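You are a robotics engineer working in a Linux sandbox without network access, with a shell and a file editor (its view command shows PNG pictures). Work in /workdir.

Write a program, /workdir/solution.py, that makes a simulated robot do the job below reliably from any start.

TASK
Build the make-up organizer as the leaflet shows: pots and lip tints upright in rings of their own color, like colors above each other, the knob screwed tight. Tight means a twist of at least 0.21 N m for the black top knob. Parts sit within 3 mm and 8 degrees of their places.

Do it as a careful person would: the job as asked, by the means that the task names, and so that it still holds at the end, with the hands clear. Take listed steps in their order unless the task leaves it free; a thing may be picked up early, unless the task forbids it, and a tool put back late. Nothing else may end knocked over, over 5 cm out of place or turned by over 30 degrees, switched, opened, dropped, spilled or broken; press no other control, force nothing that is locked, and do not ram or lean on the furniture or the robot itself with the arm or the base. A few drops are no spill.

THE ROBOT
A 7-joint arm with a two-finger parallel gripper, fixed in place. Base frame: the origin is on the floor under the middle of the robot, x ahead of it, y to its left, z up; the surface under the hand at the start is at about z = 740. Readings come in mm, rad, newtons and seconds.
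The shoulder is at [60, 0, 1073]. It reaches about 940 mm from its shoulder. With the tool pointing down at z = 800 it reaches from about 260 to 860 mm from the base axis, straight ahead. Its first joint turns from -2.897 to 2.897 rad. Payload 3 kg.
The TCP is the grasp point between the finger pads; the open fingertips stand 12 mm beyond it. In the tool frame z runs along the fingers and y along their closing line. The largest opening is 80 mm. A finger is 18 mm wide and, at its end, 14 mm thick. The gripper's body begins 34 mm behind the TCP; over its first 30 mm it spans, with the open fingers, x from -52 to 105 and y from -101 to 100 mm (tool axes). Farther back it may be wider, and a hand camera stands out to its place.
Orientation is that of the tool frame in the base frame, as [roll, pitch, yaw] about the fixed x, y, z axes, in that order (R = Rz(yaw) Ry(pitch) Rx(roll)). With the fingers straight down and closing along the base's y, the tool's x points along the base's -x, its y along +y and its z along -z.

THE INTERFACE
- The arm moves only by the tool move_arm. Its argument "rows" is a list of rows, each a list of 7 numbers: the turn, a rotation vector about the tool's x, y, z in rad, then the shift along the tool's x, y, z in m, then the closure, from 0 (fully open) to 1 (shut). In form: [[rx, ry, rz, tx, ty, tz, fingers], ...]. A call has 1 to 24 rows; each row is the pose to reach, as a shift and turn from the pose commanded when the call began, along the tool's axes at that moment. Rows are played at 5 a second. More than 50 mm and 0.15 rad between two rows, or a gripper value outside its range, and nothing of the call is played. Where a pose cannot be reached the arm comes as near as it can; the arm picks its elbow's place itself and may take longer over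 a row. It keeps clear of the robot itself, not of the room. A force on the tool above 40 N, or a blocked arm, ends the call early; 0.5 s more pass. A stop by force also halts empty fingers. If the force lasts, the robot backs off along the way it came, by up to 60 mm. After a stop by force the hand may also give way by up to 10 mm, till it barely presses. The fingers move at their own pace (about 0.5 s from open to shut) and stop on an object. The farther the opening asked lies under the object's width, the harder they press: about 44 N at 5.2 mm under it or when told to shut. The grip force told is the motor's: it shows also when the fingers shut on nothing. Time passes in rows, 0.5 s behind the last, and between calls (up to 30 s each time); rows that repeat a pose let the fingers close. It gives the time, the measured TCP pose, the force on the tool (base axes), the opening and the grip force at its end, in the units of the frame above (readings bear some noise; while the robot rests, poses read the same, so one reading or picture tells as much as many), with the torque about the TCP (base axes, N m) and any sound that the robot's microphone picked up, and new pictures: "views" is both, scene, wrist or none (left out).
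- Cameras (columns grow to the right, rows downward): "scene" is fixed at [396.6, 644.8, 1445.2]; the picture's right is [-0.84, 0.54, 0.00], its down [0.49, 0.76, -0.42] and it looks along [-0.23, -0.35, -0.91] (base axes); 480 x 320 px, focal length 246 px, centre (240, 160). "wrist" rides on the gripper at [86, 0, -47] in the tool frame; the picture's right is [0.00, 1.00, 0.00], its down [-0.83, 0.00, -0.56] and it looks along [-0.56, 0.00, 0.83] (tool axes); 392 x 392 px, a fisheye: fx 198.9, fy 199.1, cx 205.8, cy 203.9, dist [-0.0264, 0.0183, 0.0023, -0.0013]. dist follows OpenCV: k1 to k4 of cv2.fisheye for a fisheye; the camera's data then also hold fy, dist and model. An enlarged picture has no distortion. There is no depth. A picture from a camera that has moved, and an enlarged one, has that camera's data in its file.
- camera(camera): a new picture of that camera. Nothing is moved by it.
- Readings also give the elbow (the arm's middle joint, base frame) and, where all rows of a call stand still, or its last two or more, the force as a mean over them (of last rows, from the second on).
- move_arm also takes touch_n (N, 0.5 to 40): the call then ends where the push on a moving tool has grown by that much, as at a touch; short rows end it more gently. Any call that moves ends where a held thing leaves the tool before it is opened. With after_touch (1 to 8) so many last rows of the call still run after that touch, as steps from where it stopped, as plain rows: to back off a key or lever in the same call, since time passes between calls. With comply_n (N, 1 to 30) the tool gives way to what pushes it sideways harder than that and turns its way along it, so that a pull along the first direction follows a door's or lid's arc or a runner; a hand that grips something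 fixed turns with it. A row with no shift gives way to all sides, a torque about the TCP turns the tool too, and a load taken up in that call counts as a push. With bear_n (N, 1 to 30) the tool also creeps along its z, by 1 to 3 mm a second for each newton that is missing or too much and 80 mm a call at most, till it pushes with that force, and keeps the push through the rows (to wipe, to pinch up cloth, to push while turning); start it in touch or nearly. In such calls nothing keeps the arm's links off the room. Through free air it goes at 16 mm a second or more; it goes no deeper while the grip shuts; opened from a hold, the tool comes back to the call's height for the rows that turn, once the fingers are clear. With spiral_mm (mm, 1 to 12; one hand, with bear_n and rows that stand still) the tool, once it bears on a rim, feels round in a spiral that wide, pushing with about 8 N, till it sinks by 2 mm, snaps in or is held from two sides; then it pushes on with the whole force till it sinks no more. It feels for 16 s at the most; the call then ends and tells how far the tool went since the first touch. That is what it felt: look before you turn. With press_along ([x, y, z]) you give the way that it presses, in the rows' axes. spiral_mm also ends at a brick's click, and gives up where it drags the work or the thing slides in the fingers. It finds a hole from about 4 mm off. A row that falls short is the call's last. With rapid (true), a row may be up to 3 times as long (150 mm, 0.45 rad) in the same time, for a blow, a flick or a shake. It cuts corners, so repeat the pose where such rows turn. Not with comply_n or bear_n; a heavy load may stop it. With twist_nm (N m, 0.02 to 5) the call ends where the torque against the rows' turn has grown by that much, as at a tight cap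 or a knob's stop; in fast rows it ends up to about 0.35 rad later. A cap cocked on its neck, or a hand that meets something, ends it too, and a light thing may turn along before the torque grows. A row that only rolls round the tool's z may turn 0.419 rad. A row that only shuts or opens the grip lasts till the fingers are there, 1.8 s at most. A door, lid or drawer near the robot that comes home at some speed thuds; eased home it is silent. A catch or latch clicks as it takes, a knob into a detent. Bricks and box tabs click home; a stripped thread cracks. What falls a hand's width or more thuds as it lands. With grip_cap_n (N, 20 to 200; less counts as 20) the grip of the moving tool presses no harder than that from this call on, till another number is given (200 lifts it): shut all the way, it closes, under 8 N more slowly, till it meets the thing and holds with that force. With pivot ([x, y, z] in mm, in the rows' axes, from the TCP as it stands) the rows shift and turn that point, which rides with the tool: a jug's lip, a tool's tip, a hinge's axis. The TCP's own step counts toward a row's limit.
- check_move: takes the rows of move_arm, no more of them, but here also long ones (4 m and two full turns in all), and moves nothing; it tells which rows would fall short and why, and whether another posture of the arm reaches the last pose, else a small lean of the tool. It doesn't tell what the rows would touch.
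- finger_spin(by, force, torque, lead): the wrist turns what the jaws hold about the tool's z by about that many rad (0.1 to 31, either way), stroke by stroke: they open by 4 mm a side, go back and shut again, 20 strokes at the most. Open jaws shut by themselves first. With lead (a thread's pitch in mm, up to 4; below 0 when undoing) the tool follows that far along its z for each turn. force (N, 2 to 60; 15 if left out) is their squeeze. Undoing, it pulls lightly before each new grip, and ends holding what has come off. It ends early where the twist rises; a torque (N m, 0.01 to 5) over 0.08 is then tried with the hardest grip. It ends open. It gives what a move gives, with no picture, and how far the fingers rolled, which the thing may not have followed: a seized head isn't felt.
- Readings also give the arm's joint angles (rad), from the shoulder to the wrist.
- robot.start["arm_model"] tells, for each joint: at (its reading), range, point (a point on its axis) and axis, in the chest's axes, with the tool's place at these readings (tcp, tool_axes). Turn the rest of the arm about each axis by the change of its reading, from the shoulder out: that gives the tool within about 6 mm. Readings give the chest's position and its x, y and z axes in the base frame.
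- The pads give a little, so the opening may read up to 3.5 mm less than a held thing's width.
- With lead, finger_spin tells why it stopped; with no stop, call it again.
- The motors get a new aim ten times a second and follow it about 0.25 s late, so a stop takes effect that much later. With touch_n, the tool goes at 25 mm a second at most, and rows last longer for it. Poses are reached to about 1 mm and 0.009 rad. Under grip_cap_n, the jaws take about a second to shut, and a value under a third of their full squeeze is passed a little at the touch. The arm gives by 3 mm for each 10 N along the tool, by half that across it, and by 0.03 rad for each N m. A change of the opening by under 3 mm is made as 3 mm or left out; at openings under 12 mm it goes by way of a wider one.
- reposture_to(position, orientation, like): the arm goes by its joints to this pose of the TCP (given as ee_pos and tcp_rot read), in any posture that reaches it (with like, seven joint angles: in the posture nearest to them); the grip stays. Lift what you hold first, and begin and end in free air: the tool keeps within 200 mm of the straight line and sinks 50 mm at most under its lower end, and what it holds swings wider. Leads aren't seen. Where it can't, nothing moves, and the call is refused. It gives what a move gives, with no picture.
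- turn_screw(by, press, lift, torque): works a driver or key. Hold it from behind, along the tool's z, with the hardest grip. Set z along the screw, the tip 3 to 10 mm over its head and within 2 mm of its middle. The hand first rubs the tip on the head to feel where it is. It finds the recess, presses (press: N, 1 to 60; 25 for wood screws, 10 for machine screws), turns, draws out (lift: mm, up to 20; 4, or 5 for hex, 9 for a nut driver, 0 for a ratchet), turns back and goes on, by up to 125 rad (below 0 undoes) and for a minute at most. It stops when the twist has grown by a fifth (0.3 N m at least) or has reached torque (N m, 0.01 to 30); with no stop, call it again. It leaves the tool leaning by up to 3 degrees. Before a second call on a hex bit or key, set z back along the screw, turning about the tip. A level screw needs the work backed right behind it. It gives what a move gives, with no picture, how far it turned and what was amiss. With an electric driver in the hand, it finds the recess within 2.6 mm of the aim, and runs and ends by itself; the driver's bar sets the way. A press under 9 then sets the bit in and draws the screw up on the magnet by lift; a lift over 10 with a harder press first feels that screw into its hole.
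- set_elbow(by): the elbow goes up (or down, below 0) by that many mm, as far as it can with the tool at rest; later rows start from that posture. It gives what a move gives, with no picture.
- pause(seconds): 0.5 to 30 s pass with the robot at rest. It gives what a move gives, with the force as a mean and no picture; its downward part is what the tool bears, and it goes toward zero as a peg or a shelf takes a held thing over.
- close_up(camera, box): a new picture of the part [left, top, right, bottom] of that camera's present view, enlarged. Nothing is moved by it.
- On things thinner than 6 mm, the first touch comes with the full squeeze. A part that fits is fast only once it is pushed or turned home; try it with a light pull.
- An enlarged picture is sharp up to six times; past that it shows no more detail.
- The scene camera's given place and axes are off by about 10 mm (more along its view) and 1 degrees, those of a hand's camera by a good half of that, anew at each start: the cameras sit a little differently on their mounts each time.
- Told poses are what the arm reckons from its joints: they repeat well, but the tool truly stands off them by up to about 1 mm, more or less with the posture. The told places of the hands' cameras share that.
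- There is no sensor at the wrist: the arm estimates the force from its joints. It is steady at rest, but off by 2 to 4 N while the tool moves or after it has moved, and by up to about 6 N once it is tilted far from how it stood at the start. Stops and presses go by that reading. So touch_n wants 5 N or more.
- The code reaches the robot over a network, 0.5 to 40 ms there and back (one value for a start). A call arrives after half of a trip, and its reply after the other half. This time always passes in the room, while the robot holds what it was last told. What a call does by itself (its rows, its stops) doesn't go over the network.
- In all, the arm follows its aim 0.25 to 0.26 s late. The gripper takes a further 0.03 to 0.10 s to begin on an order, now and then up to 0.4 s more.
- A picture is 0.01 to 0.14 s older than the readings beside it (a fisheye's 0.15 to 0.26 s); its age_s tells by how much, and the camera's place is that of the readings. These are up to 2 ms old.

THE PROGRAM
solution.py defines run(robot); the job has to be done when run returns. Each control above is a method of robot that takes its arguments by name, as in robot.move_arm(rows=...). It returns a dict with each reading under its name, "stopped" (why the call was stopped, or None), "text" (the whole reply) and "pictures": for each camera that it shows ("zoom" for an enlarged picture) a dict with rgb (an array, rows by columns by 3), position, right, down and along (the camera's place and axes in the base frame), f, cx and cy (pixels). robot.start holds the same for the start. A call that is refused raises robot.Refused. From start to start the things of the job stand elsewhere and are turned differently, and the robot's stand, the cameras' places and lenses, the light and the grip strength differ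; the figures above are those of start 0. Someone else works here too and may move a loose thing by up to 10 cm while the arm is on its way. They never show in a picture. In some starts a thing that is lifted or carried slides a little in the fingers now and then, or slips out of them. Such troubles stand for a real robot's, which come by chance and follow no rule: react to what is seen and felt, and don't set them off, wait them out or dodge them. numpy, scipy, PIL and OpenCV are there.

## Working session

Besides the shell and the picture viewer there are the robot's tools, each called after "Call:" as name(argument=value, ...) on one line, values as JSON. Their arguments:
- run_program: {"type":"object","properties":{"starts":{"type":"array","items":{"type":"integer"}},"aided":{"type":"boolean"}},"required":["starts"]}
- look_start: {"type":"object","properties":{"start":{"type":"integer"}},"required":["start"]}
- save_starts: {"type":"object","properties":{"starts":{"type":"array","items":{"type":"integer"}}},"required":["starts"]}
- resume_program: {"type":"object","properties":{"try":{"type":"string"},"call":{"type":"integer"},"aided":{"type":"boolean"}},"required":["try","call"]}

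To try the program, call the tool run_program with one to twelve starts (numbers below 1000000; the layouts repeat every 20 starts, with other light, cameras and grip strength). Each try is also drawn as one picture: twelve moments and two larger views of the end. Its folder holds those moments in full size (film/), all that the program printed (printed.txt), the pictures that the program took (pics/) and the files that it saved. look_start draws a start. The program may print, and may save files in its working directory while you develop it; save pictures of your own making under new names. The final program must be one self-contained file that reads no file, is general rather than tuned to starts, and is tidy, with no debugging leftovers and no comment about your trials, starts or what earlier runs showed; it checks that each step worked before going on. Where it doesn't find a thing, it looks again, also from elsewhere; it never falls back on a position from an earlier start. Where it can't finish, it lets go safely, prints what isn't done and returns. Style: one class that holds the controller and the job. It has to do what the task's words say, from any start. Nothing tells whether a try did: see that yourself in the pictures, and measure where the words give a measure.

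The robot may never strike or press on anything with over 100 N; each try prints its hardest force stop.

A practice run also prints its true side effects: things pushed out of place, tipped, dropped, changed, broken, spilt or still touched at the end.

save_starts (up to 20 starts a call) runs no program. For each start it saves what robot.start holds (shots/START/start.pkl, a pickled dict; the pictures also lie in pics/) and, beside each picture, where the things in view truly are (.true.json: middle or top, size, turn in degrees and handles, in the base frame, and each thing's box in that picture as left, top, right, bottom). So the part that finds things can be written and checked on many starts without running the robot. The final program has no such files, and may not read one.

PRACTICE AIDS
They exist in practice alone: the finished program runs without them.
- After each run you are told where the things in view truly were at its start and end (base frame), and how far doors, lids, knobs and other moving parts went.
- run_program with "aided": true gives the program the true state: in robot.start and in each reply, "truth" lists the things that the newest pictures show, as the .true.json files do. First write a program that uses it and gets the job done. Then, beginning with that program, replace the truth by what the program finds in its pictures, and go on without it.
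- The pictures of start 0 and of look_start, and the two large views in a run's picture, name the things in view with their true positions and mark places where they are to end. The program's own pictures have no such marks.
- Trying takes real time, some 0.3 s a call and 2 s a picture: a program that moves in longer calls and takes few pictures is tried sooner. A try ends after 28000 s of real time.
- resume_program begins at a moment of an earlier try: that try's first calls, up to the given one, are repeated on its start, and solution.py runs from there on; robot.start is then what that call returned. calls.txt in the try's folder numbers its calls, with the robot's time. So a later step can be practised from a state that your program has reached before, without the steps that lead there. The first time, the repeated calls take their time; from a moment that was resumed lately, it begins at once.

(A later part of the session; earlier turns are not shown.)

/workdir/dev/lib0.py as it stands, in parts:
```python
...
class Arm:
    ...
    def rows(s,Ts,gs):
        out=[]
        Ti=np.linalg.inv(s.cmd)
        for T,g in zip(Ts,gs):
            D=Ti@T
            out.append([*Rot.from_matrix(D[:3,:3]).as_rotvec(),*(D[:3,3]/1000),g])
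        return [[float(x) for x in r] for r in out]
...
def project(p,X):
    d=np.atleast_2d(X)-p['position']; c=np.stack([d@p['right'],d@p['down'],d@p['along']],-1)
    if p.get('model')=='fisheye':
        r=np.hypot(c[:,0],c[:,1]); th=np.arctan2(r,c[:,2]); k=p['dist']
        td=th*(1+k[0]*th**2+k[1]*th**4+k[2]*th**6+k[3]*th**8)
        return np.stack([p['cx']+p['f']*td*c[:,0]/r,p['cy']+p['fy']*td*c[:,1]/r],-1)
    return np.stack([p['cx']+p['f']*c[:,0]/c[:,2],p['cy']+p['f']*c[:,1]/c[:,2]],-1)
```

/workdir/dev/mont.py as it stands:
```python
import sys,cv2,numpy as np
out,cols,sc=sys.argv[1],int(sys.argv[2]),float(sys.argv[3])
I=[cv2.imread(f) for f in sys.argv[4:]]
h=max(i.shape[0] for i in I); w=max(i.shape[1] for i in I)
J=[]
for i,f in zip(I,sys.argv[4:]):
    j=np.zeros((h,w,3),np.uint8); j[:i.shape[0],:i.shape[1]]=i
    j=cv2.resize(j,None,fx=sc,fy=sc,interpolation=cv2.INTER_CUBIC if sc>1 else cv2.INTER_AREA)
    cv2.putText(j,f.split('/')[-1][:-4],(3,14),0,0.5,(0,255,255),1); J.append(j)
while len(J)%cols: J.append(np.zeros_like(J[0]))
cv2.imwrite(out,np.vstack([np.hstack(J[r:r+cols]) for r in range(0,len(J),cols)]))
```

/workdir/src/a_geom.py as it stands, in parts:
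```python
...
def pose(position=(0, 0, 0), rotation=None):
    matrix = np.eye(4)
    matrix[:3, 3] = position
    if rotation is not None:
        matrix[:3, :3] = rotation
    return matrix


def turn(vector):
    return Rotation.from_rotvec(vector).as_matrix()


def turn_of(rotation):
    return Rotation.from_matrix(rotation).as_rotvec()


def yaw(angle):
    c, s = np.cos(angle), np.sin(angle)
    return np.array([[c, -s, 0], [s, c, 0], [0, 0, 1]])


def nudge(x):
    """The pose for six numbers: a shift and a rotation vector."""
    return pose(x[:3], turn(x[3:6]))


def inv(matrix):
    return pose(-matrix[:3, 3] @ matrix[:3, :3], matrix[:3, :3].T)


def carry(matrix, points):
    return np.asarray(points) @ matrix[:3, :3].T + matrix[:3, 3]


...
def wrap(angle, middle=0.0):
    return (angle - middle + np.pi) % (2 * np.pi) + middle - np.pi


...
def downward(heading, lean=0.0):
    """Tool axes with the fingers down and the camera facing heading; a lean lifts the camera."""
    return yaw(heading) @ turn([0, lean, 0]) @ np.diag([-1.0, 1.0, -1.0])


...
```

View /workdir/tmp/a.png

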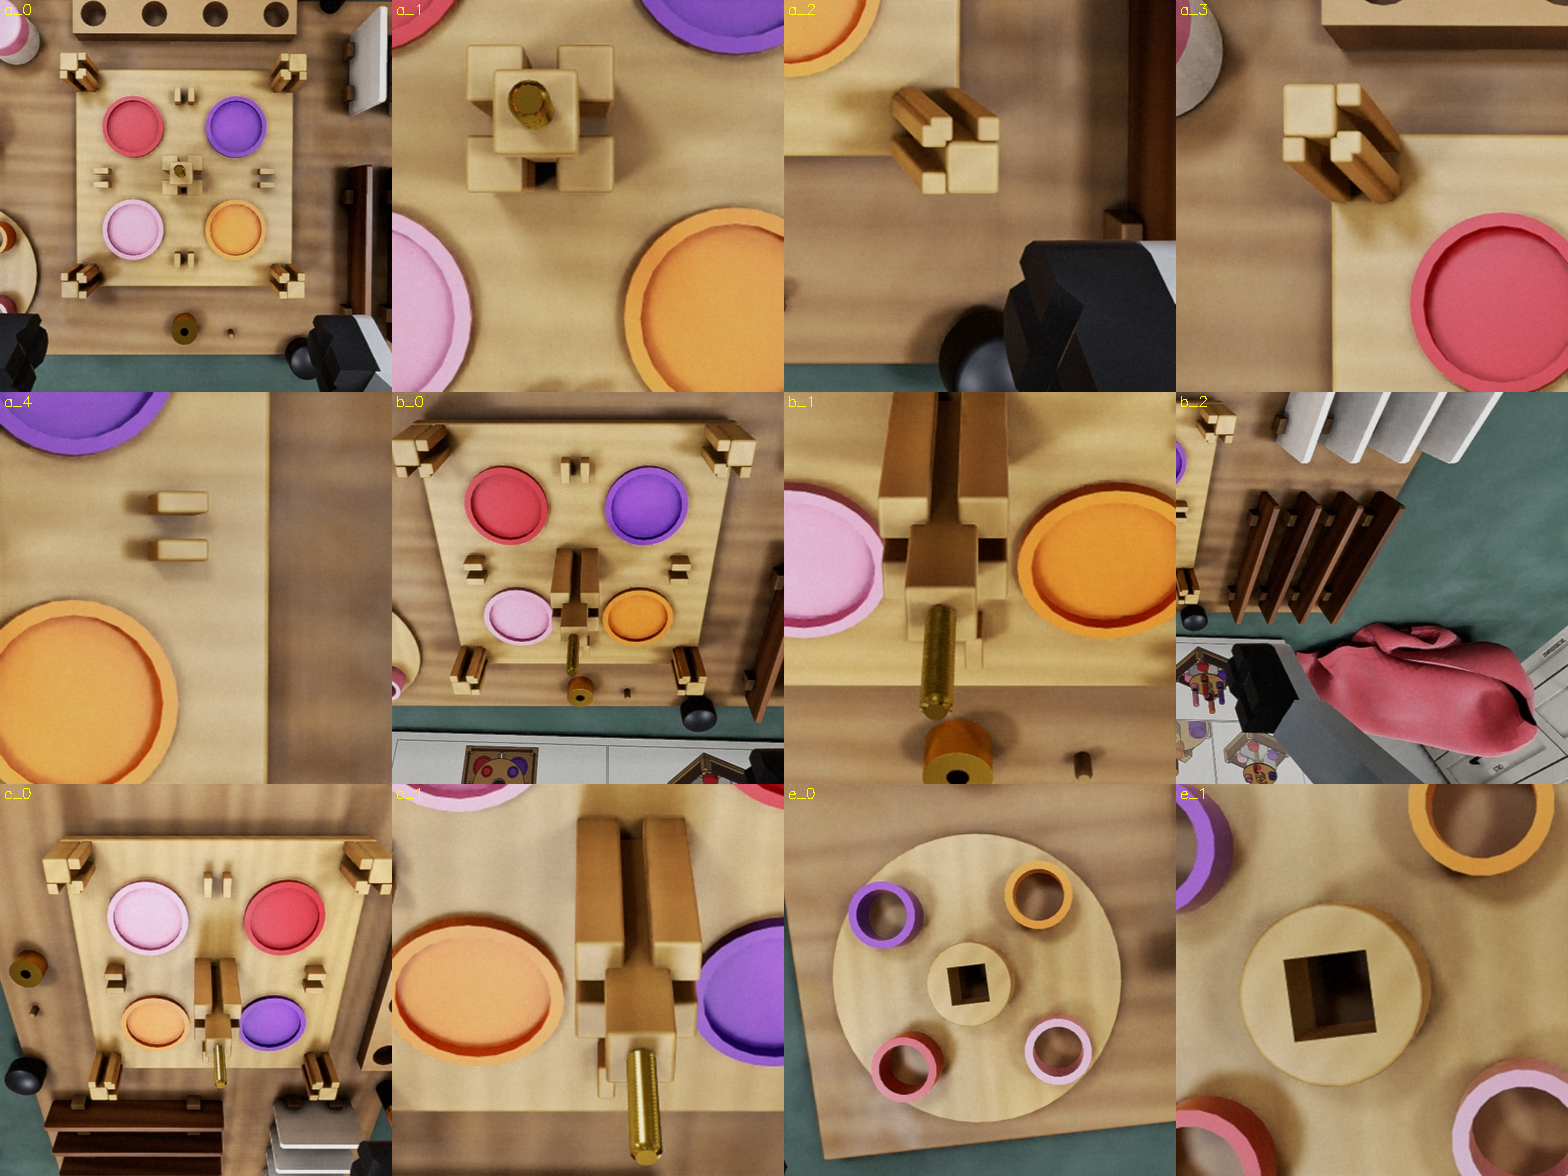

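View /workdir/tmp/b.png

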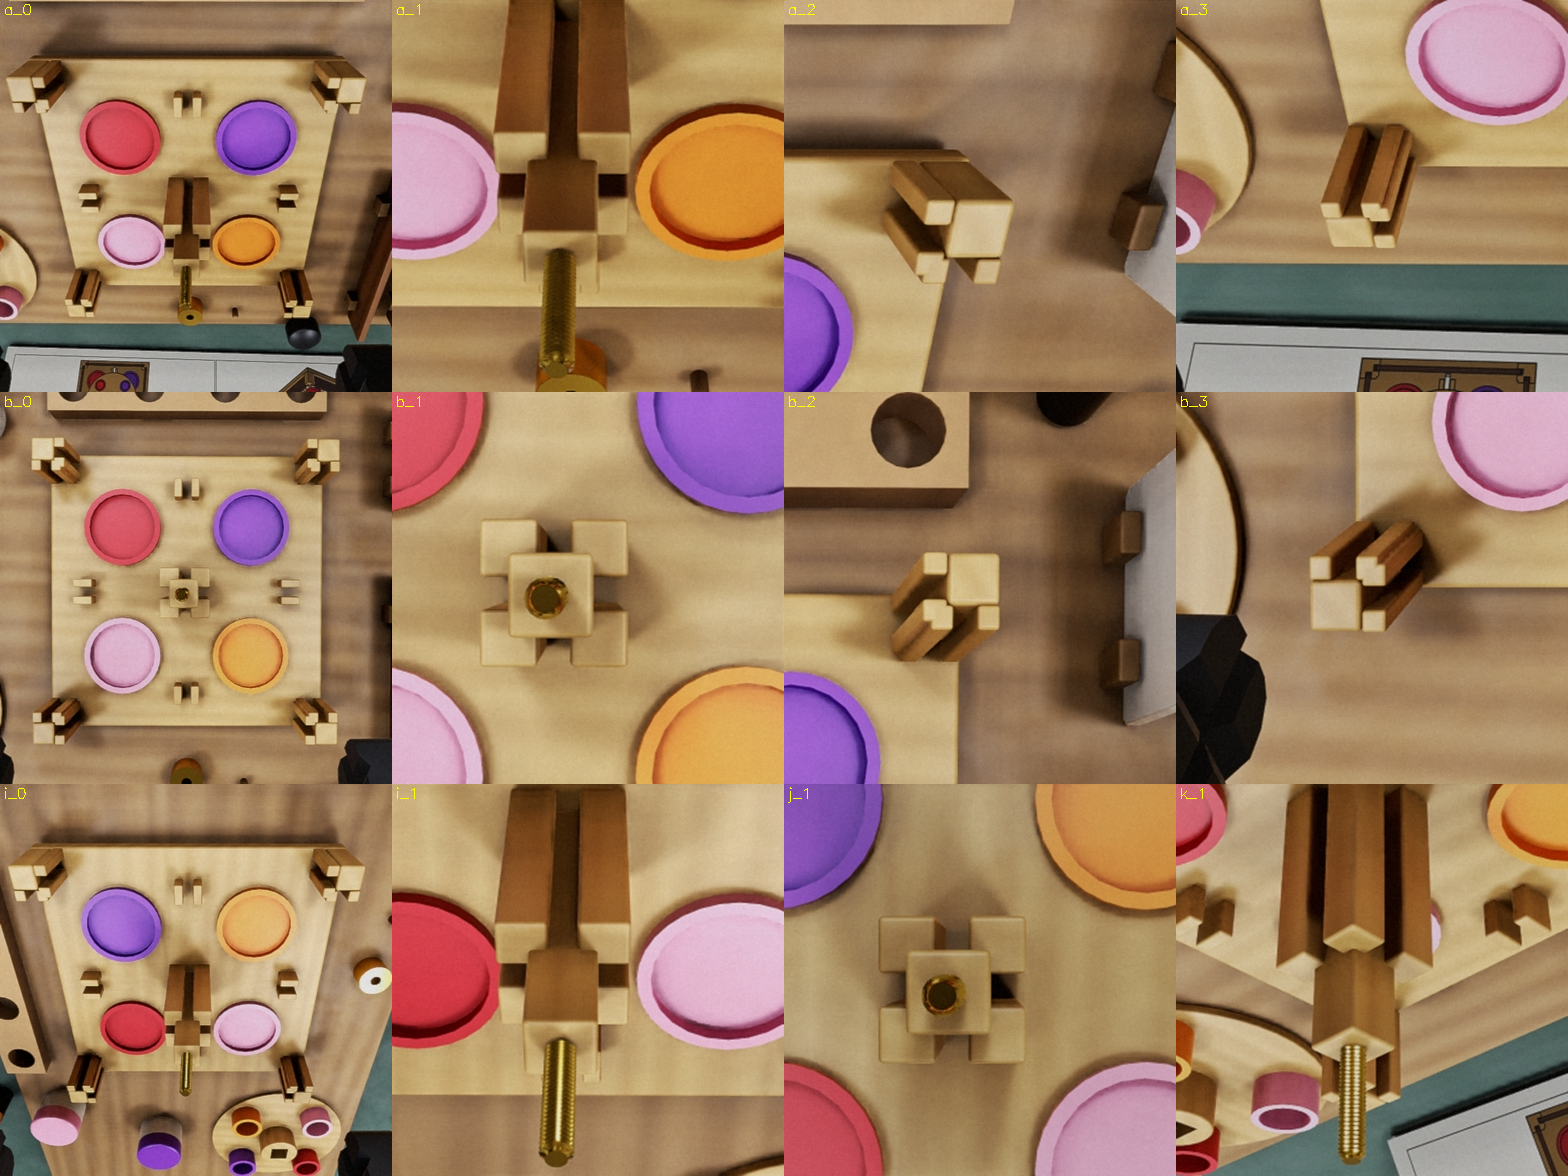

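```bash
cd /workdir && cat > tmp/v2.py <<'E'
import pickle,sys,cv2,numpy as np
exec(open('/workdir/src/a_geom.py').read())
sys.path.insert(0,'dev')
from lib0 import project
cal=pickle.load(open('tmp/cal.pkl','rb'))
out=[]
for i in (0,3,10):
    S,st,B=pickle.load(open(f'data/s{i}.pkl','rb')); x=cal[i][0]; site=B@nudge(x[6:12])
    for n in ('a','b','c','f'):
        p=dict([q for q in S if q['name']==n][0])
        C=pose(p['position'],np.stack([p['right'],p['down'],p['along']],1))@nudge(x[:6])
        p.update(position=C[:3,3],right=C[:3,0],down=C[:3,1],along=C[:3,2])
        im=p['rgb'][:,:,::-1].copy()
        out.append(im)
cv2.imwrite('tmp/a.png',np.vstack([np.hstack(out[k:k+4]) for k in (0,4,8)]))
E
python3 tmp/v2.py
```

```text
(no output)
```

View /workdir/tmp/a.png

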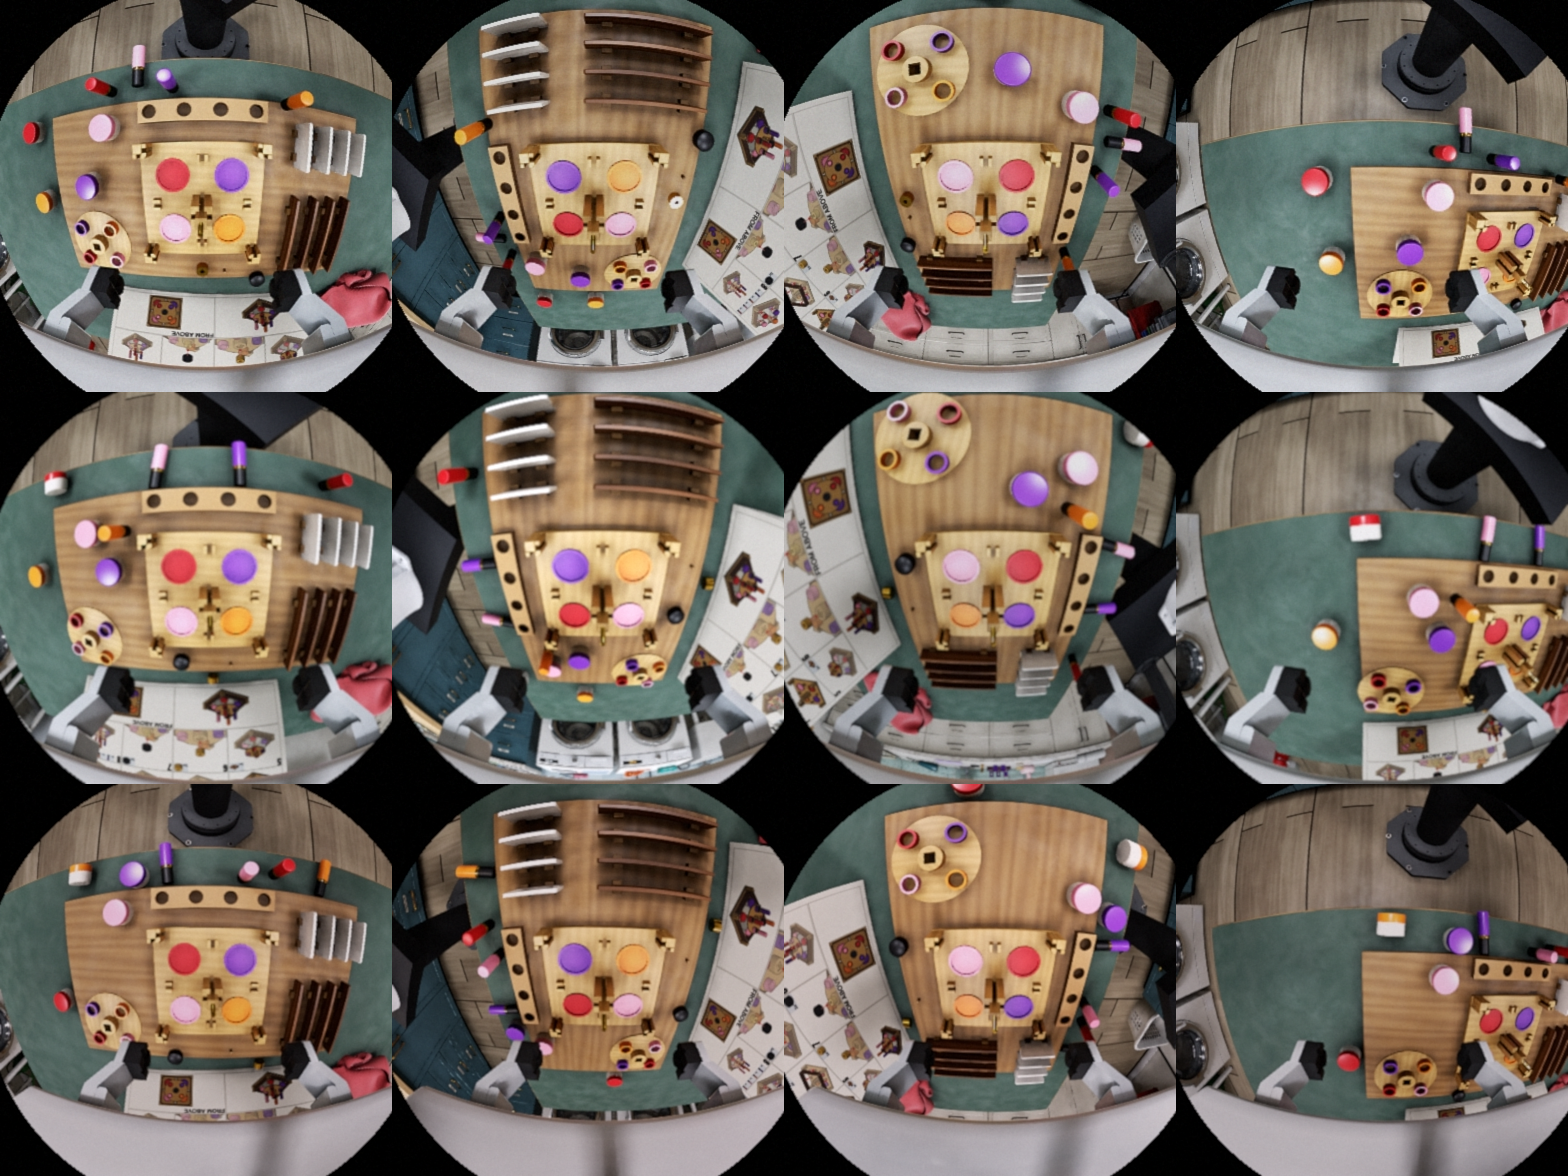

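```bash
cd /workdir && cat > tmp/leaf.py <<'E'
import pickle,sys,cv2,numpy as np
exec(open('/workdir/src/a_geom.py').read())
sys.path.insert(0,'dev')
from lib0 import project
from scipy.optimize import minimize
cal=pickle.load(open('tmp/cal.pkl','rb'))
out=[]
for i in (0,3,10,8,5):
    S,st,B=pickle.load(open(f'data/s{i}.pkl','rb')); x=cal[i][0]; site=B@nudge(x[6:12]); P=[]
    for n in ('a','b','c'):
        p=dict([q for q in S if q['name']==n][0])
        C=inv(site)@pose(p['position'],np.stack([p['right'],p['down'],p['along']],1))@nudge(x[:6])
        p.update(position=C[:3,3],right=C[:3,0],down=C[:3,1],along=C[:3,2]); p['g']=cv2.GaussianBlur(p['rgb'].astype(np.float32).mean(2),(0,0),1); P.append(p)
    def tex(p,q,ys,ss):
        Y,Sg=np.meshgrid(ys,ss); X=np.stack([Sg*np.cos(q[2]),Y,Sg*np.sin(q[2])],-1).reshape(-1,3)@yaw(q[1]).T+[q[0],0,-12]
        u=project(p,X).astype(np.float32)-.5
        return cv2.remap(p['g'],u[:,0].reshape(Y.shape),u[:,1].reshape(Y.shape),cv2.INTER_LINEAR)
    def cost(q):
        T=[tex(p,q,np.arange(-130,130,2.),np.arange(10,130,2.)) for p in P[1:]]
        return -np.corrcoef(T[0].ravel(),T[1].ravel())[0,1]
    best=min(((cost((a,b,c)),a,b,c) for a in range(170,240,6) for b in np.arange(-.2,.21,.04) for c in np.arange(0,1.4,.1)))
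    r=minimize(cost,best[1:],method='Nelder-Mead'); print(i,r.fun,r.x[0],np.degrees(r.x[1:]))
    out.append(np.hstack([tex(p,r.x,np.arange(260,-260,-1.),np.arange(330,-20,-1.)) for p in P]))
cv2.imwrite('tmp/a.png',np.vstack(out[:3]))
E
python3 tmp/leaf.py
```

```text
0 -0.8637519291972533 169.32782049792212 [-4.06689137 37.59377108]
3 -0.9177571400049914 152.3047966326494 [ 3.92909242 32.25872231]
10 -0.8705383379628944 181.75366366528752 [ 3.09071138 52.01074645]
8 -0.9047448883999244 155.37444487231164 [ 9.49627184 19.87929633]
5 -0.861121217967677 149.74116401880804 [1.78935409e-15 2.33110355e+01][ WARN:0@8.212] global loadsave.cpp:1063 imwrite_ Unsupported depth image for selected encoder is fallbacked to CV_8U.
```

View /workdir/tmp/a.png

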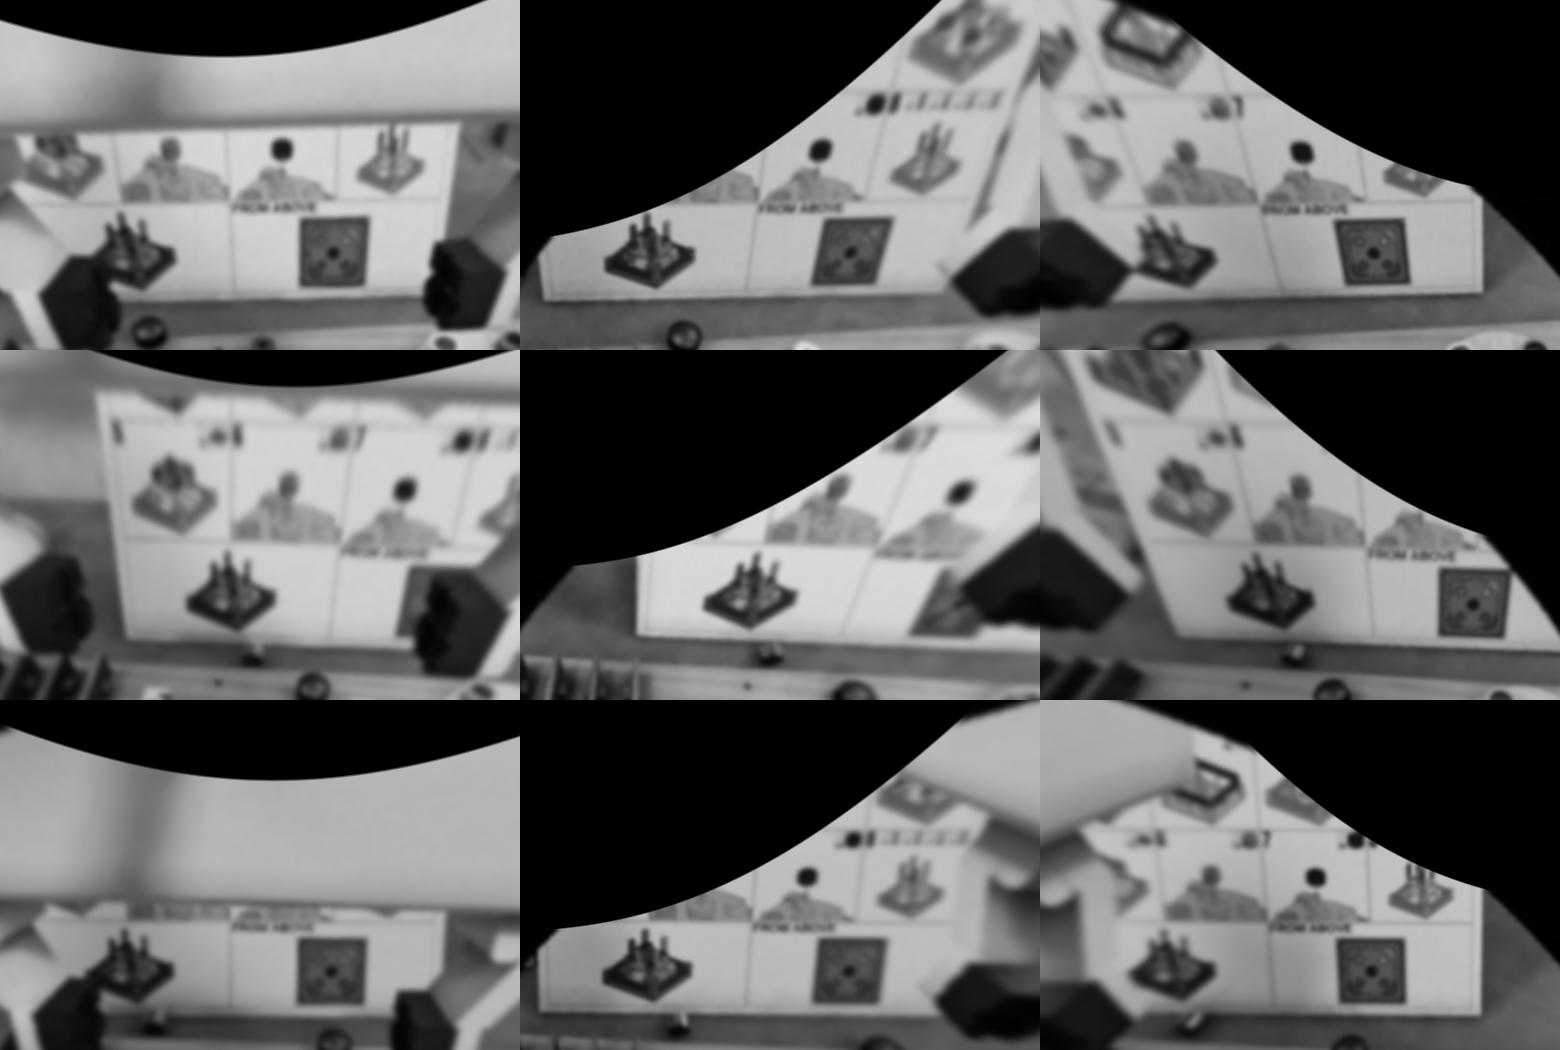

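```bash
cd /workdir && sed -i "s/p\['g'\]=cv2.GaussianBlur(p\['rgb'\].astype(np.float32).mean(2),(0,0),1)/g=p['rgb'].astype(np.float32).mean(2); p['g']=cv2.GaussianBlur(g,(0,0),1)-cv2.GaussianBlur(g,(0,0),5)+128/; s/np.arange(0,1.4,.1)/np.arange(.9,1.3,.1)/; s/range(170,240,6)/range(170,240,3)/; s/np.arange(-130,130,2.),np.arange(10,130,2.)/np.arange(-100,100,2.),np.arange(0,130,2.)/; s/(0,3,10,8,5)/(0,3,10,8,5,11,12)/" tmp/leaf.py && python3 tmp/leaf.py 2>/dev/null
```

```text
0 -0.7586176653995487 203.67866642617216 [-2.87316052 59.30896839]
3 -0.7602299210052912 188.97159063719738 [1.62073669e-15 5.73054275e+01]
10 -0.9132214045462312 194.9784172015573 [ 2.39812956 60.30246586]
8 -0.7406876961628003 220.52010995470573 [-4.31046239 60.2311663 ]
5 -0.5686354234000074 198.61814311769223 [-3.06466313 48.91220597]
11 -0.6499011738411088 198.54169065192917 [-1.90210477 56.55649095]
12 -0.9506557490223765 190.2050283323649 [1.64467281e-15 6.04874714e+01]
```

```bash
cd /workdir
cat > dev/xl.py <<'E'
import pickle
class X:
    def __init__(s,robot,x,B):
        s.r=robot; s.last=robot.start; s.site=B@nudge(x[6:12]); s.mount=nudge(x[:6]); s.aim=s.tool(); s.op=80; s.shots=[]
    def tool(s): return inv(s.site)@pose(s.last['ee_pos'],Rotation.from_euler('xyz',s.last['tcp_rot']).as_matrix())
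    def play(s,Ts,**kw):
        while Ts:
            part,Ts=Ts[:20],Ts[20:]; rows=[]
            for T in part:
                D=inv(s.aim)@T; rows.append([float(v) for v in (*turn_of(D[:3,:3]),*D[:3,3]/1000,1-s.op/80)])
            s.last=s.r.move_arm(rows=rows,views='none',**kw); s.aim=part[-1]
            if s.last['stopped']: print('STOP',s.last['stopped']); s.aim=s.tool(); return True
    def go(s,T,op=None,step=45,hold=0,**kw):
        if op is not None: s.op=op
        A=s.aim; w=turn_of(T[:3,:3]@A[:3,:3].T); d=T[:3,3]-A[:3,3]
        n=max(1,int(np.ceil(max(np.linalg.norm(d)/step,np.linalg.norm(w)/.14))))
        return s.play([pose(A[:3,3]+d*k/n,turn(w*k/n)@A[:3,:3]) for k in range(1,n+1)]+[T]*hold,**kw)
    def up(s,dz,**kw): return s.go(pose(s.aim[:3,3]+[0,0,dz],s.aim[:3,:3]),**kw)
    def head(s): return wrap(np.arctan2(s.aim[1,0],s.aim[0,0]),np.pi/4)
    def over(s,T,z=230,op=None):
        s.go(pose([*s.aim[:2,3],z],s.aim[:3,:3]))
        h=lambda R:wrap(np.arctan2(R[1,1],R[0,1])-np.pi/2,np.pi/4)
        a,b=h(s.aim),h(T)
        if abs(a-b)>2.5: s.go(pose([*(s.aim[:2,3]+T[:2,3])/2,z],downward((a+b)/2)))
        s.go(pose([*T[:2,3],z],T[:3,:3]),op=op); s.go(T,hold=2)
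    def say(s,m):
        T=s.tool(); l=s.last
        print(m,'t%.1f'%l['t'],'p',T[:3,3].round(2),'e',(T[:3,3]-s.aim[:3,3]).round(2),(turn_of(T[:3,:3]@s.aim[:3,:3].T)*1e3).round(1),'F',(np.array(l['wrist_force'])@s.site[:3,:3]).round(1),'M',l['torque'],'op',l['opening'],l['finger_force'],l.get('sound',''))
    def shot(s,name,box=None):
        r=s.r.camera(camera='wrist') if box is None else s.r.close_up(camera='wrist',box=[int(b) for b in box])
        p=dict(r['pictures']['wrist' if box is None else 'zoom']); p.update(T=s.tool(),name=name,box=box,site=s.site,mount=s.mount,op=s.last['opening'])
        s.shots.append(p); cv2.imwrite(name+'.png',p['rgb'][:,:,::-1]); return p
    def save(s): pickle.dump(s.shots,open('shots.pkl','wb'))
E
python3 - <<'E'
import pickle,sys,cv2,numpy as np
exec(open('/workdir/src/a_geom.py').read())
cal=pickle.load(open('tmp/cal.pkl','rb'))
S,st,B=pickle.load(open(f'data/s0.pkl','rb')); x=cal[0][0]; site=B@nudge(x[6:12])
open('dev/c0.py','w').write('X0=np.array(%r)\nB0=np.array(%r)\n'%(x[:12].tolist(),B.tolist()))
for t in st['truth']: print(t['name'],carry(inv(site),t['centre']).round(1),t['yaw']-45)
for n in('b_1','c_1'):
    p=[q for q in S if q['name']==n][0]; g=cv2.GaussianBlur(p['rgb'].max(2),(0,0),2)<50
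    C=inv(site)@pose(p['position'],np.stack([p['right'],p['down'],p['along']],1))@nudge(x[:6])
    k,l,s,c=cv2.connectedComponentsWithStats(g.astype(np.uint8))
    for j in range(1,k):
        if s[j,4]>200:
            d=C[:3,:3]@[(c[j,0]-p['cx'])/p['f'],(c[j,1]-p['cy'])/p['f'],1]; print(n,s[j],(C[:3,3]+d*(12-C[2,3])/d[2]).round(1))
E
```

```text
long side rail [ 66.9 250.9  15.9] 0.0
white divider [-88.6 251.5  23.7] 0.0
long side rail [ 66.8 215.6  15.8] 0.0
white divider [-88.8 216.1  23.6] 0.0
long side rail [ 66.  180.9  15.6] 0.0
white divider [-88.9 180.8  23.4] 0.0
long side rail [ 65.8 145.6  15.5] 0.0
white divider [-88.3 146.1  23.3] 0.0
red blush pot [-137.4 -318.2    2.2] 30.0
pink blush pot [-117.6 -143.7   15. ] -90.0
orange blush pot [  -0.9 -308.1    2.5] -194.0
purple blush pot [ -30.1 -180.7   15. ] -34.0
round upper tier [  82.3 -188.9   10.1] 0.0
brass collar [128.3   0.4   7. ] -172.0
red lip tint [-178.5 -143.5   21.9] -39.0
pink lip tint [-214.3  -95.8   -4. ] -90.0
b_1 [211   0 110 230 801] [195.2  91.7  12. ]
b_1 [349   0  43  39 744] [232.7 133.6  12. ]
b_1 [ 182   44   64   57 1788] [152.2 105.9  12. ]
b_1 [340  56  33  60 969] [242.8  97.3  12. ]
b_1 [ 55 287  16  31 219] [ 86.8 -88.7  12. ]
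b_1 [ 111  365   67   27 1507] [ 185.7 -204.1   12. ]
c_1 [  79    0  143  351 1852] [189.2 -43.8  12. ]
c_1 [ 28 119  25  18 360] [249.7 -68.8  12. ]
c_1 [ 231  274   40   49 1022] [151.4  95.5  12. ]
c_1 [133 308  43  25 439] [248.7 115.4  12. ]
c_1 [171 322  13  37 331] [235.7 148.2  12. ]
c_1 [ 270  323  122   27 2295] [ 86.5 143.9  12. ]
c_1 [ 277  357  115   17 1876] [ 85.5 188.8  12. ]
c_1 [ 166  358   76   34 1901] [228.3 209.8  12. ]
c_1 [ 286  379  106   13 1290] [ 85.3 224.5  12. ]
```

```bash
cd /workdir && cat > dev/x1.py <<'E'
def run(robot):
    a=X(robot,X0,B0); tr=lambda n:[carry(inv(a.site),t['centre']) for t in robot.start['truth'] if n in t['name']]
    H=np.pi/2; t=13
    rails=sorted(tr('rail'),key=lambda p:p[1]); divs=sorted(tr('divider'),key=lambda p:p[1])
    for k,(p,(c,h)) in enumerate(zip(rails,[((81.7,0),H),((-81.7,0),H),((0,81.7),0),((0,-81.7),0)])):
        a.over(pose(p+[35,0,60],downward(0)),z=170,op=20); a.shot('r%d_pre'%k,[110,110,300,300])
        a.up(-45,hold=1,touch_n=8); a.say('at')
        a.go(a.aim,op=0,hold=2); a.say('grip')
        a.up(45,step=15,hold=1); a.say('lift')
        g=pose(np.array([*c,t+30+36])+yaw(h)@[35,0,0],downward(h))
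        a.over(g,z=170); a.say('hover'); a.shot('r%d'%k); a.shot('r%d_z'%k,[110,110,300,300])
        a.up(-38,step=5,touch_n=8,hold=1); a.say('in'); print(a.last['text'] if k==0 else '')
        a.go(a.aim,op=14,hold=1); a.say('open'); a.up(60,hold=1); a.say('up')
    for k,(p,h) in enumerate(zip(divs,[0,H,2*H,-H])):
        a.over(pose(p+[20,0,68],downward(0)),z=170,op=20); a.shot('d%d_pre'%k,[110,110,300,300])
        a.up(-45,hold=1,touch_n=8); a.say('at')
        a.go(a.aim,op=0,hold=2); a.say('grip')
        a.up(45,step=15,hold=1); a.say('lift')
        g=pose(yaw(h)@[42.3+20,0,t+46+56],downward(h))
        a.over(g,z=190); a.say('hover'); a.shot('d%d'%k); a.shot('d%d_z'%k,[110,110,300,300])
        a.up(-58,step=5,touch_n=8,hold=1); a.say('in')
        a.go(a.aim,op=14,hold=1); a.say('open'); a.up(80,hold=1); a.say('up')
    a.save()
E
cat src/a_geom.py dev/xl.py dev/c0.py dev/x1.py > solution.py
```

```text
(no output)
```

Call:
run_program(starts=[0], aided=true)

```text
start 0: the program ran to its end; ended at 165 s after 122 calls; force stops 0; side effects: none; picture: runs/008_start0/film.png
truly, at the start (base frame, mm): long side rail middle [297.0, 651.0, 767.0], turned 45.0 degrees; white divider middle [187.0, 541.0, 775.0], turned 45.0 degrees; long side rail middle [322.0, 626.0, 767.0], turned 45.0 degrees; white divider middle [212.0, 516.0, 775.0], turned 45.0 degrees; long side rail middle [346.0, 601.0, 767.0], turned 45.0 degrees; white divider middle [237.0, 491.0, 775.0], turned 45.0 degrees; long side rail middle [371.0, 576.0, 767.0], turned 45.0 degrees; white divider middle [262.0, 467.0, 775.0], turned 45.0 degrees; red blush pot middle [557.0, 105.0, 756.0], turned 75.0 degrees; pink blush pot middle [447.0, 242.0,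 768.0], turned -45.0 degrees; orange blush pot middle [646.0, 209.0, 756.0], turned -149.0 degrees; purple blush pot middle [535.0, 278.0, 768.0], turned 11.0 degrees; round upper tier middle [620.0, 352.0, 763.0], turned 45.0 degrees; brass collar middle [518.0, 518.0, 759.0], turned -127.0 degrees; red lip tint middle [404.0, 199.0, 775.0], turned 6.0 degrees; pink lip tint middle [345.0, 207.0, 749.0], turned -45.0 degrees
truly, at the end (base frame, mm): long side rail middle [485.0, 370.0, 781.0], turned 45.0 degrees; white divider middle [458.0, 398.0, 789.0], turned -45.0 degrees; long side rail middle [371.0, 485.0, 781.0], turned 45.0 degrees; white divider middle [399.0, 398.0, 789.0], turned -135.0 degrees; long side rail middle [370.0, 370.0, 795.0], turned 135.0 degrees; white divider middle [398.0, 457.0, 789.0], turned 134.0 degrees; long side rail middle [485.0, 486.0, 781.0], turned 135.0 degrees; white divider middle [458.0, 458.0, 789.0], turned 44.0 degrees; red blush pot middle [557.0, 105.0, 756.0], turned 75.0 degrees; pink blush pot middle [447.0, 242.0, 768.0], turned -45.0 degrees; orange blush pot middle [646.0, 209.0, 756.0], turned -149.0 degrees; purple blush pot middle [535.0, 278.0, 768.0], turned 11.0 degrees; round upper tier middle [620.0, 352.0, 763.0], turned 45.0 degrees; brass collar middle [518.0, 518.0, 759.0], turned -127.0 degrees; red lip tint middle [404.0, 199.0, 775.0], turned 6.0 degrees; pink lip tint middle [345.0, 207.0, 749.0], turned -45.0 degrees
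.4 -1.3  0.1] M [0.08, 0.06, 0.15] op 4.1 44.5 
STOP stopped in row 13: the force on the tool changed by as much as was asked; the commanded pose now lies on the row's line, as far along as the tool got
in t114.6 p [ 0.42 62.47 60.83] e [0. 0. 0.] [0. 0. 0.] F [-1.6 -1.1  2.3] M [0.19, 0.1, 0.04] op 4.1 44.3 
open t115.7 p [ 0.64 62.54 60.64] e [ 0.21  0.07 -0.2 ] [0. 0. 0.] F [-2.  -1.3  1.4] M [0.3, 0.0, 0.09] op 14.2 0.0 
up t116.8 p [  0.66  62.49 140.84] e [0.24 0.01 0.  ] [ 0. -1. -2.] F [-2.5  0.4 -0.3] M [0.12, -0.2, 0.08] op 14.2 0.1 
at t124.5 p [-69.07 216.17  46.09] e [-0.3   0.04 -0.47] [-2.3 -1.4 -0.5] F [-2.6 -1.1  2. ] M [0.24, -0.25, 0.1] op 20.0 0.1 
grip t125.8 p [-69.   216.09  46.09] e [-0.23 -0.03 -0.47] [-2.3 -1.4 -0.5] F [-2.6 -1.1  2.1] M [0.25, -0.23, 0.08] op 4.1 44.4 
lift t127.1 p [-68.64 216.04  91.29] e [ 0.13 -0.08 -0.27] [-2.3 -1.4 -0.5] F [-0.6 -1.9 -1.4] M [0.26, 0.27, 0.23] op 4.1 44.4 
hover t135.4 p [-62.25  -0.18 114.88] e [ 0.05 -0.18 -0.12] [-1.3 -0.4 -4.1] F [-0.2 -3.6  1.4] M [0.53, 0.29, 0.25] op 4.1 44.5 
STOP stopped in row 13: the force on the tool changed by as much as was asked; the commanded pose now lies on the row's line, as far along as the tool got
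in t138.8 p [-61.6    0.34  59.18] e [0. 0. 0.] [0. 0. 0.] F [-3.3 -1.6  0.1] M [0.45, -0.1, 0.16] op 4.1 44.0 
open t139.9 p [-61.53   0.41  59.08] e [ 0.07  0.07 -0.1 ] [0. 0. 0.] F [-3.3 -1.7 -0.2] M [0.42, -0.07, 0.15] op 14.2 0.2 
up t141.0 p [-6.1220e+01  7.0000e-02  1.3888e+02] e [ 0.38 -0.27 -0.3 ] [ 1.  0. -2.] F [-2.6 -1.5 -0.8] M [0.38, 0.02, 0.04] op 14.2 0.0 
at t151.5 p [-68.44 251.73  46.44] e [ 0.19  0.25 -0.27] [ 0.7  3.6 -0.5] F [-1.6 -1.1  3. ] M [0.03, 0.08, -0.06] op 20.3 0.1 
grip t152.8 p [-68.44 251.73  46.54] e [ 0.19  0.25 -0.17] [ 0.7  3.6 -0.5] F [-1.5 -1.2  3.1] M [0.04, 0.06, -0.07] op 4.1 44.4 
lift t154.1 p [-68.65 251.26  91.34] e [-0.02 -0.22 -0.37] [ 0.7  3.6 -0.5] F [-0.2 -2.9 -1.1] M [0.27, 0.14, 0.02] op 4.1 43.7 
hover t159.4 p [ 3.000e-02 -6.221e+01  1.143e+02] e [ 0.03  0.09 -0.7 ] [-0.7  2.1  5.1] F [-1.3 -1.6  1.2] M [0.22, 0.14, 0.14] op 4.1 44.4 
in t162.6 p [  0.61 -61.9   59.3 ] e [0.61 0.4  2.3 ] [ 4.3 -1.9  0.1] F [-0.8 -0.9  6.8] M [0.15, 0.02, 0.1] op 4.1 44.1 
open t164.1 p [  0.53 -61.83  59.31] e [0.53 0.47 2.31] [ 2.3 -1.9  0.1] F [-0.2 -1.1 -0. ] M [0.12, 0.05, 0.1] op 14.2 0.1 
up t165.2 p [  0.14 -61.88 136.81] e [ 0.14  0.42 -0.19] [ 2.3 -1.9  0.1] F [-0.3 -1.8  1. ] M [0.18, 0.16, 0.23] op 14.2 0.0
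```

```bash
cd /workdir && grep -v "^at\|^up" runs/008_start0/printed.txt | head -50 | cut -c1-220; python3 dev/mont.py tmp/a.png 4 1.0 runs/008_start0/{r0_pre,r0,r0_z,r1_z,r2,r2_z,r3,r3_z,d0_pre,d0,d0_z,d2_z}.png
```

```text
grip t8.3 p [100.19 146.24  30.24] e [-0.65  0.66 -0.25] [-2.3 -1.5  1.5] F [-0.3 -2.   0.8] M [0.1, 0.36, 0.12] op 4.1 43.3 
lift t9.6 p [100.98 146.19  75.04] e [ 0.13  0.61 -0.45] [-2.3 -1.5  1.5] F [-2.3  0.2 -0.6] M [0.14, -0.11, 0.02] op 4.1 44.0 
hover t15.2 p [81.97 35.86 78.84] e [ 0.27  0.86 -0.16] [-0.7 -0.9  1.7] F [-2.   0.   0.9] M [0.07, -0.16, 0.13] op 4.1 43.5 
in t17.6 p [81.95 35.24 43.34] e [0.25 0.24 2.34] [-0.7 -0.9  2.7] F [-4.  -0.   6.7] M [0.23, 0.1, 0.16] op 4.1 44.3 
t: 17.6
ee_pos: [460.6, 509.8, 795.3]
tcp_rot: [3.141, -0.005, -0.779]
wrist_force: [-2.8, -2.8, 6.7]
torque: [0.23, 0.1, 0.16]
opening: 4.1
finger_force: 44.3
joint angles: [0.712, 0.712, 0.202, 1.805, -0.229, 0.649, -1.312]
elbow: [251.1, 188.0, 1260.1]
joints allow a turn about the tool's z of: [4.014, -2.618]
chest position: [-0.0, -0.1, 1072.8]
chest axes: [[1.0, 0.0, 0.0001], [0.0, 1.0, 0.0001], [-0.0001, -0.0001, 1.0]]
open t19.1 p [81.88 35.17 43.34] e [0.18 0.17 2.34] [-0.7 -0.9  2.7] F [-1.2  0.2  1.7] M [0.13, -0.03, 0.11] op 14.2 0.0 
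grip t29.3 p [101.24 181.24  30.69] e [0.26 0.3  0.05] [2.7 2.5 3.5] F [-2.  -1.1  1.1] M [0.05, -0.2, 0.21] op 4.1 44.6 
lift t30.6 p [101.03 181.05  75.79] e [0.06 0.11 0.15] [2.7 1.5 4.5] F [-2.3 -0.2 -0. ] M [0.13, -0.07, 0.0] op 4.1 43.6 
hover t36.4 p [-81.23  35.05  78.8 ] e [ 0.47  0.05 -0.2 ] [-0.7  2.2 -5.3] F [-1.9 -1.3  1.4] M [0.14, 0.12, 0.14] op 4.1 43.9 
STOP stopped in row 7: the force on the tool changed by as much as was asked; the commanded pose now lies on the row's line, as far along as the tool got
in t38.4 p [-80.91  36.56  55.81] e [0. 0. 0.] [0. 0. 0.] F [-2.3  1.1  0. ] M [0.08, -0.03, 0.05] op 4.1 44.1 

open t39.5 p [-81.76  35.57  56.  ] e [-0.85 -0.99  0.19] [0. 0. 0.] F [-1.9 -0.9 -0.4] M [0.34, 0.03, 0.04] op 14.2 0.0 
grip t49.7 p [100.72 214.68  32.03] e [-1.09 -0.9   1.25] [ 2.7 -1.4 -0.5] F [-1.6 -1.1  1.3] M [0.04, -0.04, 0.13] op 4.1 44.1 
lift t51.0 p [100.8  214.63  76.83] e [-1.01 -0.95  1.05] [ 2.7 -1.4 -0.5] F [-1.6 -1.1  0.6] M [0.22, 0.03, 0.01] op 4.1 43.8 
hover t55.0 p [34.26 79.81 79.46] e [-0.74 -1.89  0.46] [ 4.9  0.6 -0.5] F [-2.3 -1.5 -0.8] M [0.36, -0.13, 0.05] op 4.1 44.0 
STOP stopped in row 9: the force on the tool changed by as much as was asked; the commanded pose now lies on the row's line, as far along as the tool got
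in t57.5 p [34.88 81.08 45.36] e [0. 0. 0.] [0. 0. 0.] F [-2.1 -0.1  1.4] M [0.12, 0.07, 0.16] op 4.1 43.9 

open t58.6 p [34.88 81.08 45.36] e [0. 0. 0.] [ 0. -2. -2.] F [-1.1 -0.1 -0. ] M [-0.11, -0.1, 0.12] op 13.9 0.1 
grip t67.4 p [102.35 251.1   30.39] e [ 0.41  0.16 -0.55] [ 2.7 -1.4 -0.5] F [-0.4 -1.6  2.1] M [0.15, 0.07, -0.03] op 4.1 43.4 
lift t68.7 p [102.   250.91  75.48] e [ 0.06 -0.03 -0.45] [ 2.7 -1.4 -0.5] F [-0.  -0.8 -1.2] M [0.12, -0.02, 0.19] op 4.1 43.7 
hover t73.8 p [ 34.8  -81.13  78.57] e [-0.2   0.57 -0.43] [-1.3 -3.5  1.5] F [-1.2  0.1 -0.4] M [-0.1, -0.12, 0.27] op 4.1 43.9 
STOP stopped in row 9: the force on the tool changed by as much as was asked; the commanded pose now lies on the row's line, as far along as the tool got
in t76.3 p [ 35.35 -80.48  42.48] e [0. 0. 0.] [0. 0. 0.] F [-1.7  0.   0.5] M [0.17, 0.02, 0.21] op 4.1 43.6 

open t77.4 p [ 35.42 -80.56  42.48] e [ 0.07 -0.07 -0.  ] [0. 0. 0.] F [-1.6 -1.   0.3] M [0.16, -0.01, 0.19] op 14.2 0.0 
grip t86.3 p [-69.19 145.59  46.59] e [-0.87 -0.52  0.33] [ 2.7  1.6 -0.5] F [-0.6 -1.2  1.6] M [0.0, 0.14, 0.02] op 4.1 43.9 
lift t87.6 p [-68.47 145.33  92.09] e [-0.16 -0.79  0.83] [ 4.7  1.6 -0.5] F [-0.8 -0.5 -0.6] M [0.09, 0.07, 0.09] op 4.1 43.4 
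hover t91.5 p [ 62.62  -0.21 115.16] e [ 0.32 -0.21  0.16] [ 2.7  1.6 -0.5] F [-1.4 -2.1  2.8] M [0.33, 0.17, 0.17] op 4.1 43.8 
in t94.7 p [6.284e+01 2.000e-02 6.046e+01] e [0.54 0.02 3.46] [ 2.7  1.6 -0.5] F [-0.5 -1.4  5.2] M [0.01, 0.15, 0.1] op 4.1 44.8 
open t96.0 p [6.284e+01 2.000e-02 6.036e+01] e [0.54 0.02 3.36] [ 2.7  1.6 -0.5] F [-2.4 -1.7 -0.5] M [0.35, -0.06, 0.16] op 14.2 0.0 
grip t104.6 p [-68.92 180.38  47.24] e [-0.02 -0.39  0.83] [ 2.7  0.6 -0.5] F [-1.1 -2.8  0.3] M [0.34, 0.08, 0.13] op 4.1 44.2 
lift t105.9 p [-69.27 180.19  92.04] e [-0.37 -0.58  0.63] [ 2.7  0.6 -0.5] F [-1.6 -1.3  0.3] M [0.3, -0.1, 0.26] op 4.1 44.0 
hover t111.3 p [ -0.65  62.11 115.03] e [-0.65 -0.19  0.03] [ 4.3 -0.8 -3.3] F [-1.4 -1.3  0.1] M [0.08, 0.06, 0.15] op 4.1 44.5 
STOP stopped in row 13: the force on the tool changed by as much as was asked; the commanded pose now lies on the row's line, as far along as the tool got
in t114.6 p [ 0.42 62.47 60.83] e [0. 0. 0.] [0. 0. 0.] F [-1.6 -1.1  2.3] M [0.19, 0.1, 0.04] op 4.1 44.3 
open t115.7 p [ 0.64 62.54 60.64] e [ 0.21  0.07 -0.2 ] [0. 0. 0.] F [-2.  -1.3  1.4] M [0.3, 0.0, 0.09] op 14.2 0.0 
grip t125.8 p [-69.   216.09  46.09] e [-0.23 -0.03 -0.47] [-2.3 -1.4 -0.5] F [-2.6 -1.1  2.1] M [0.25, -0.23, 0.08] op 4.1 44.4 
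```

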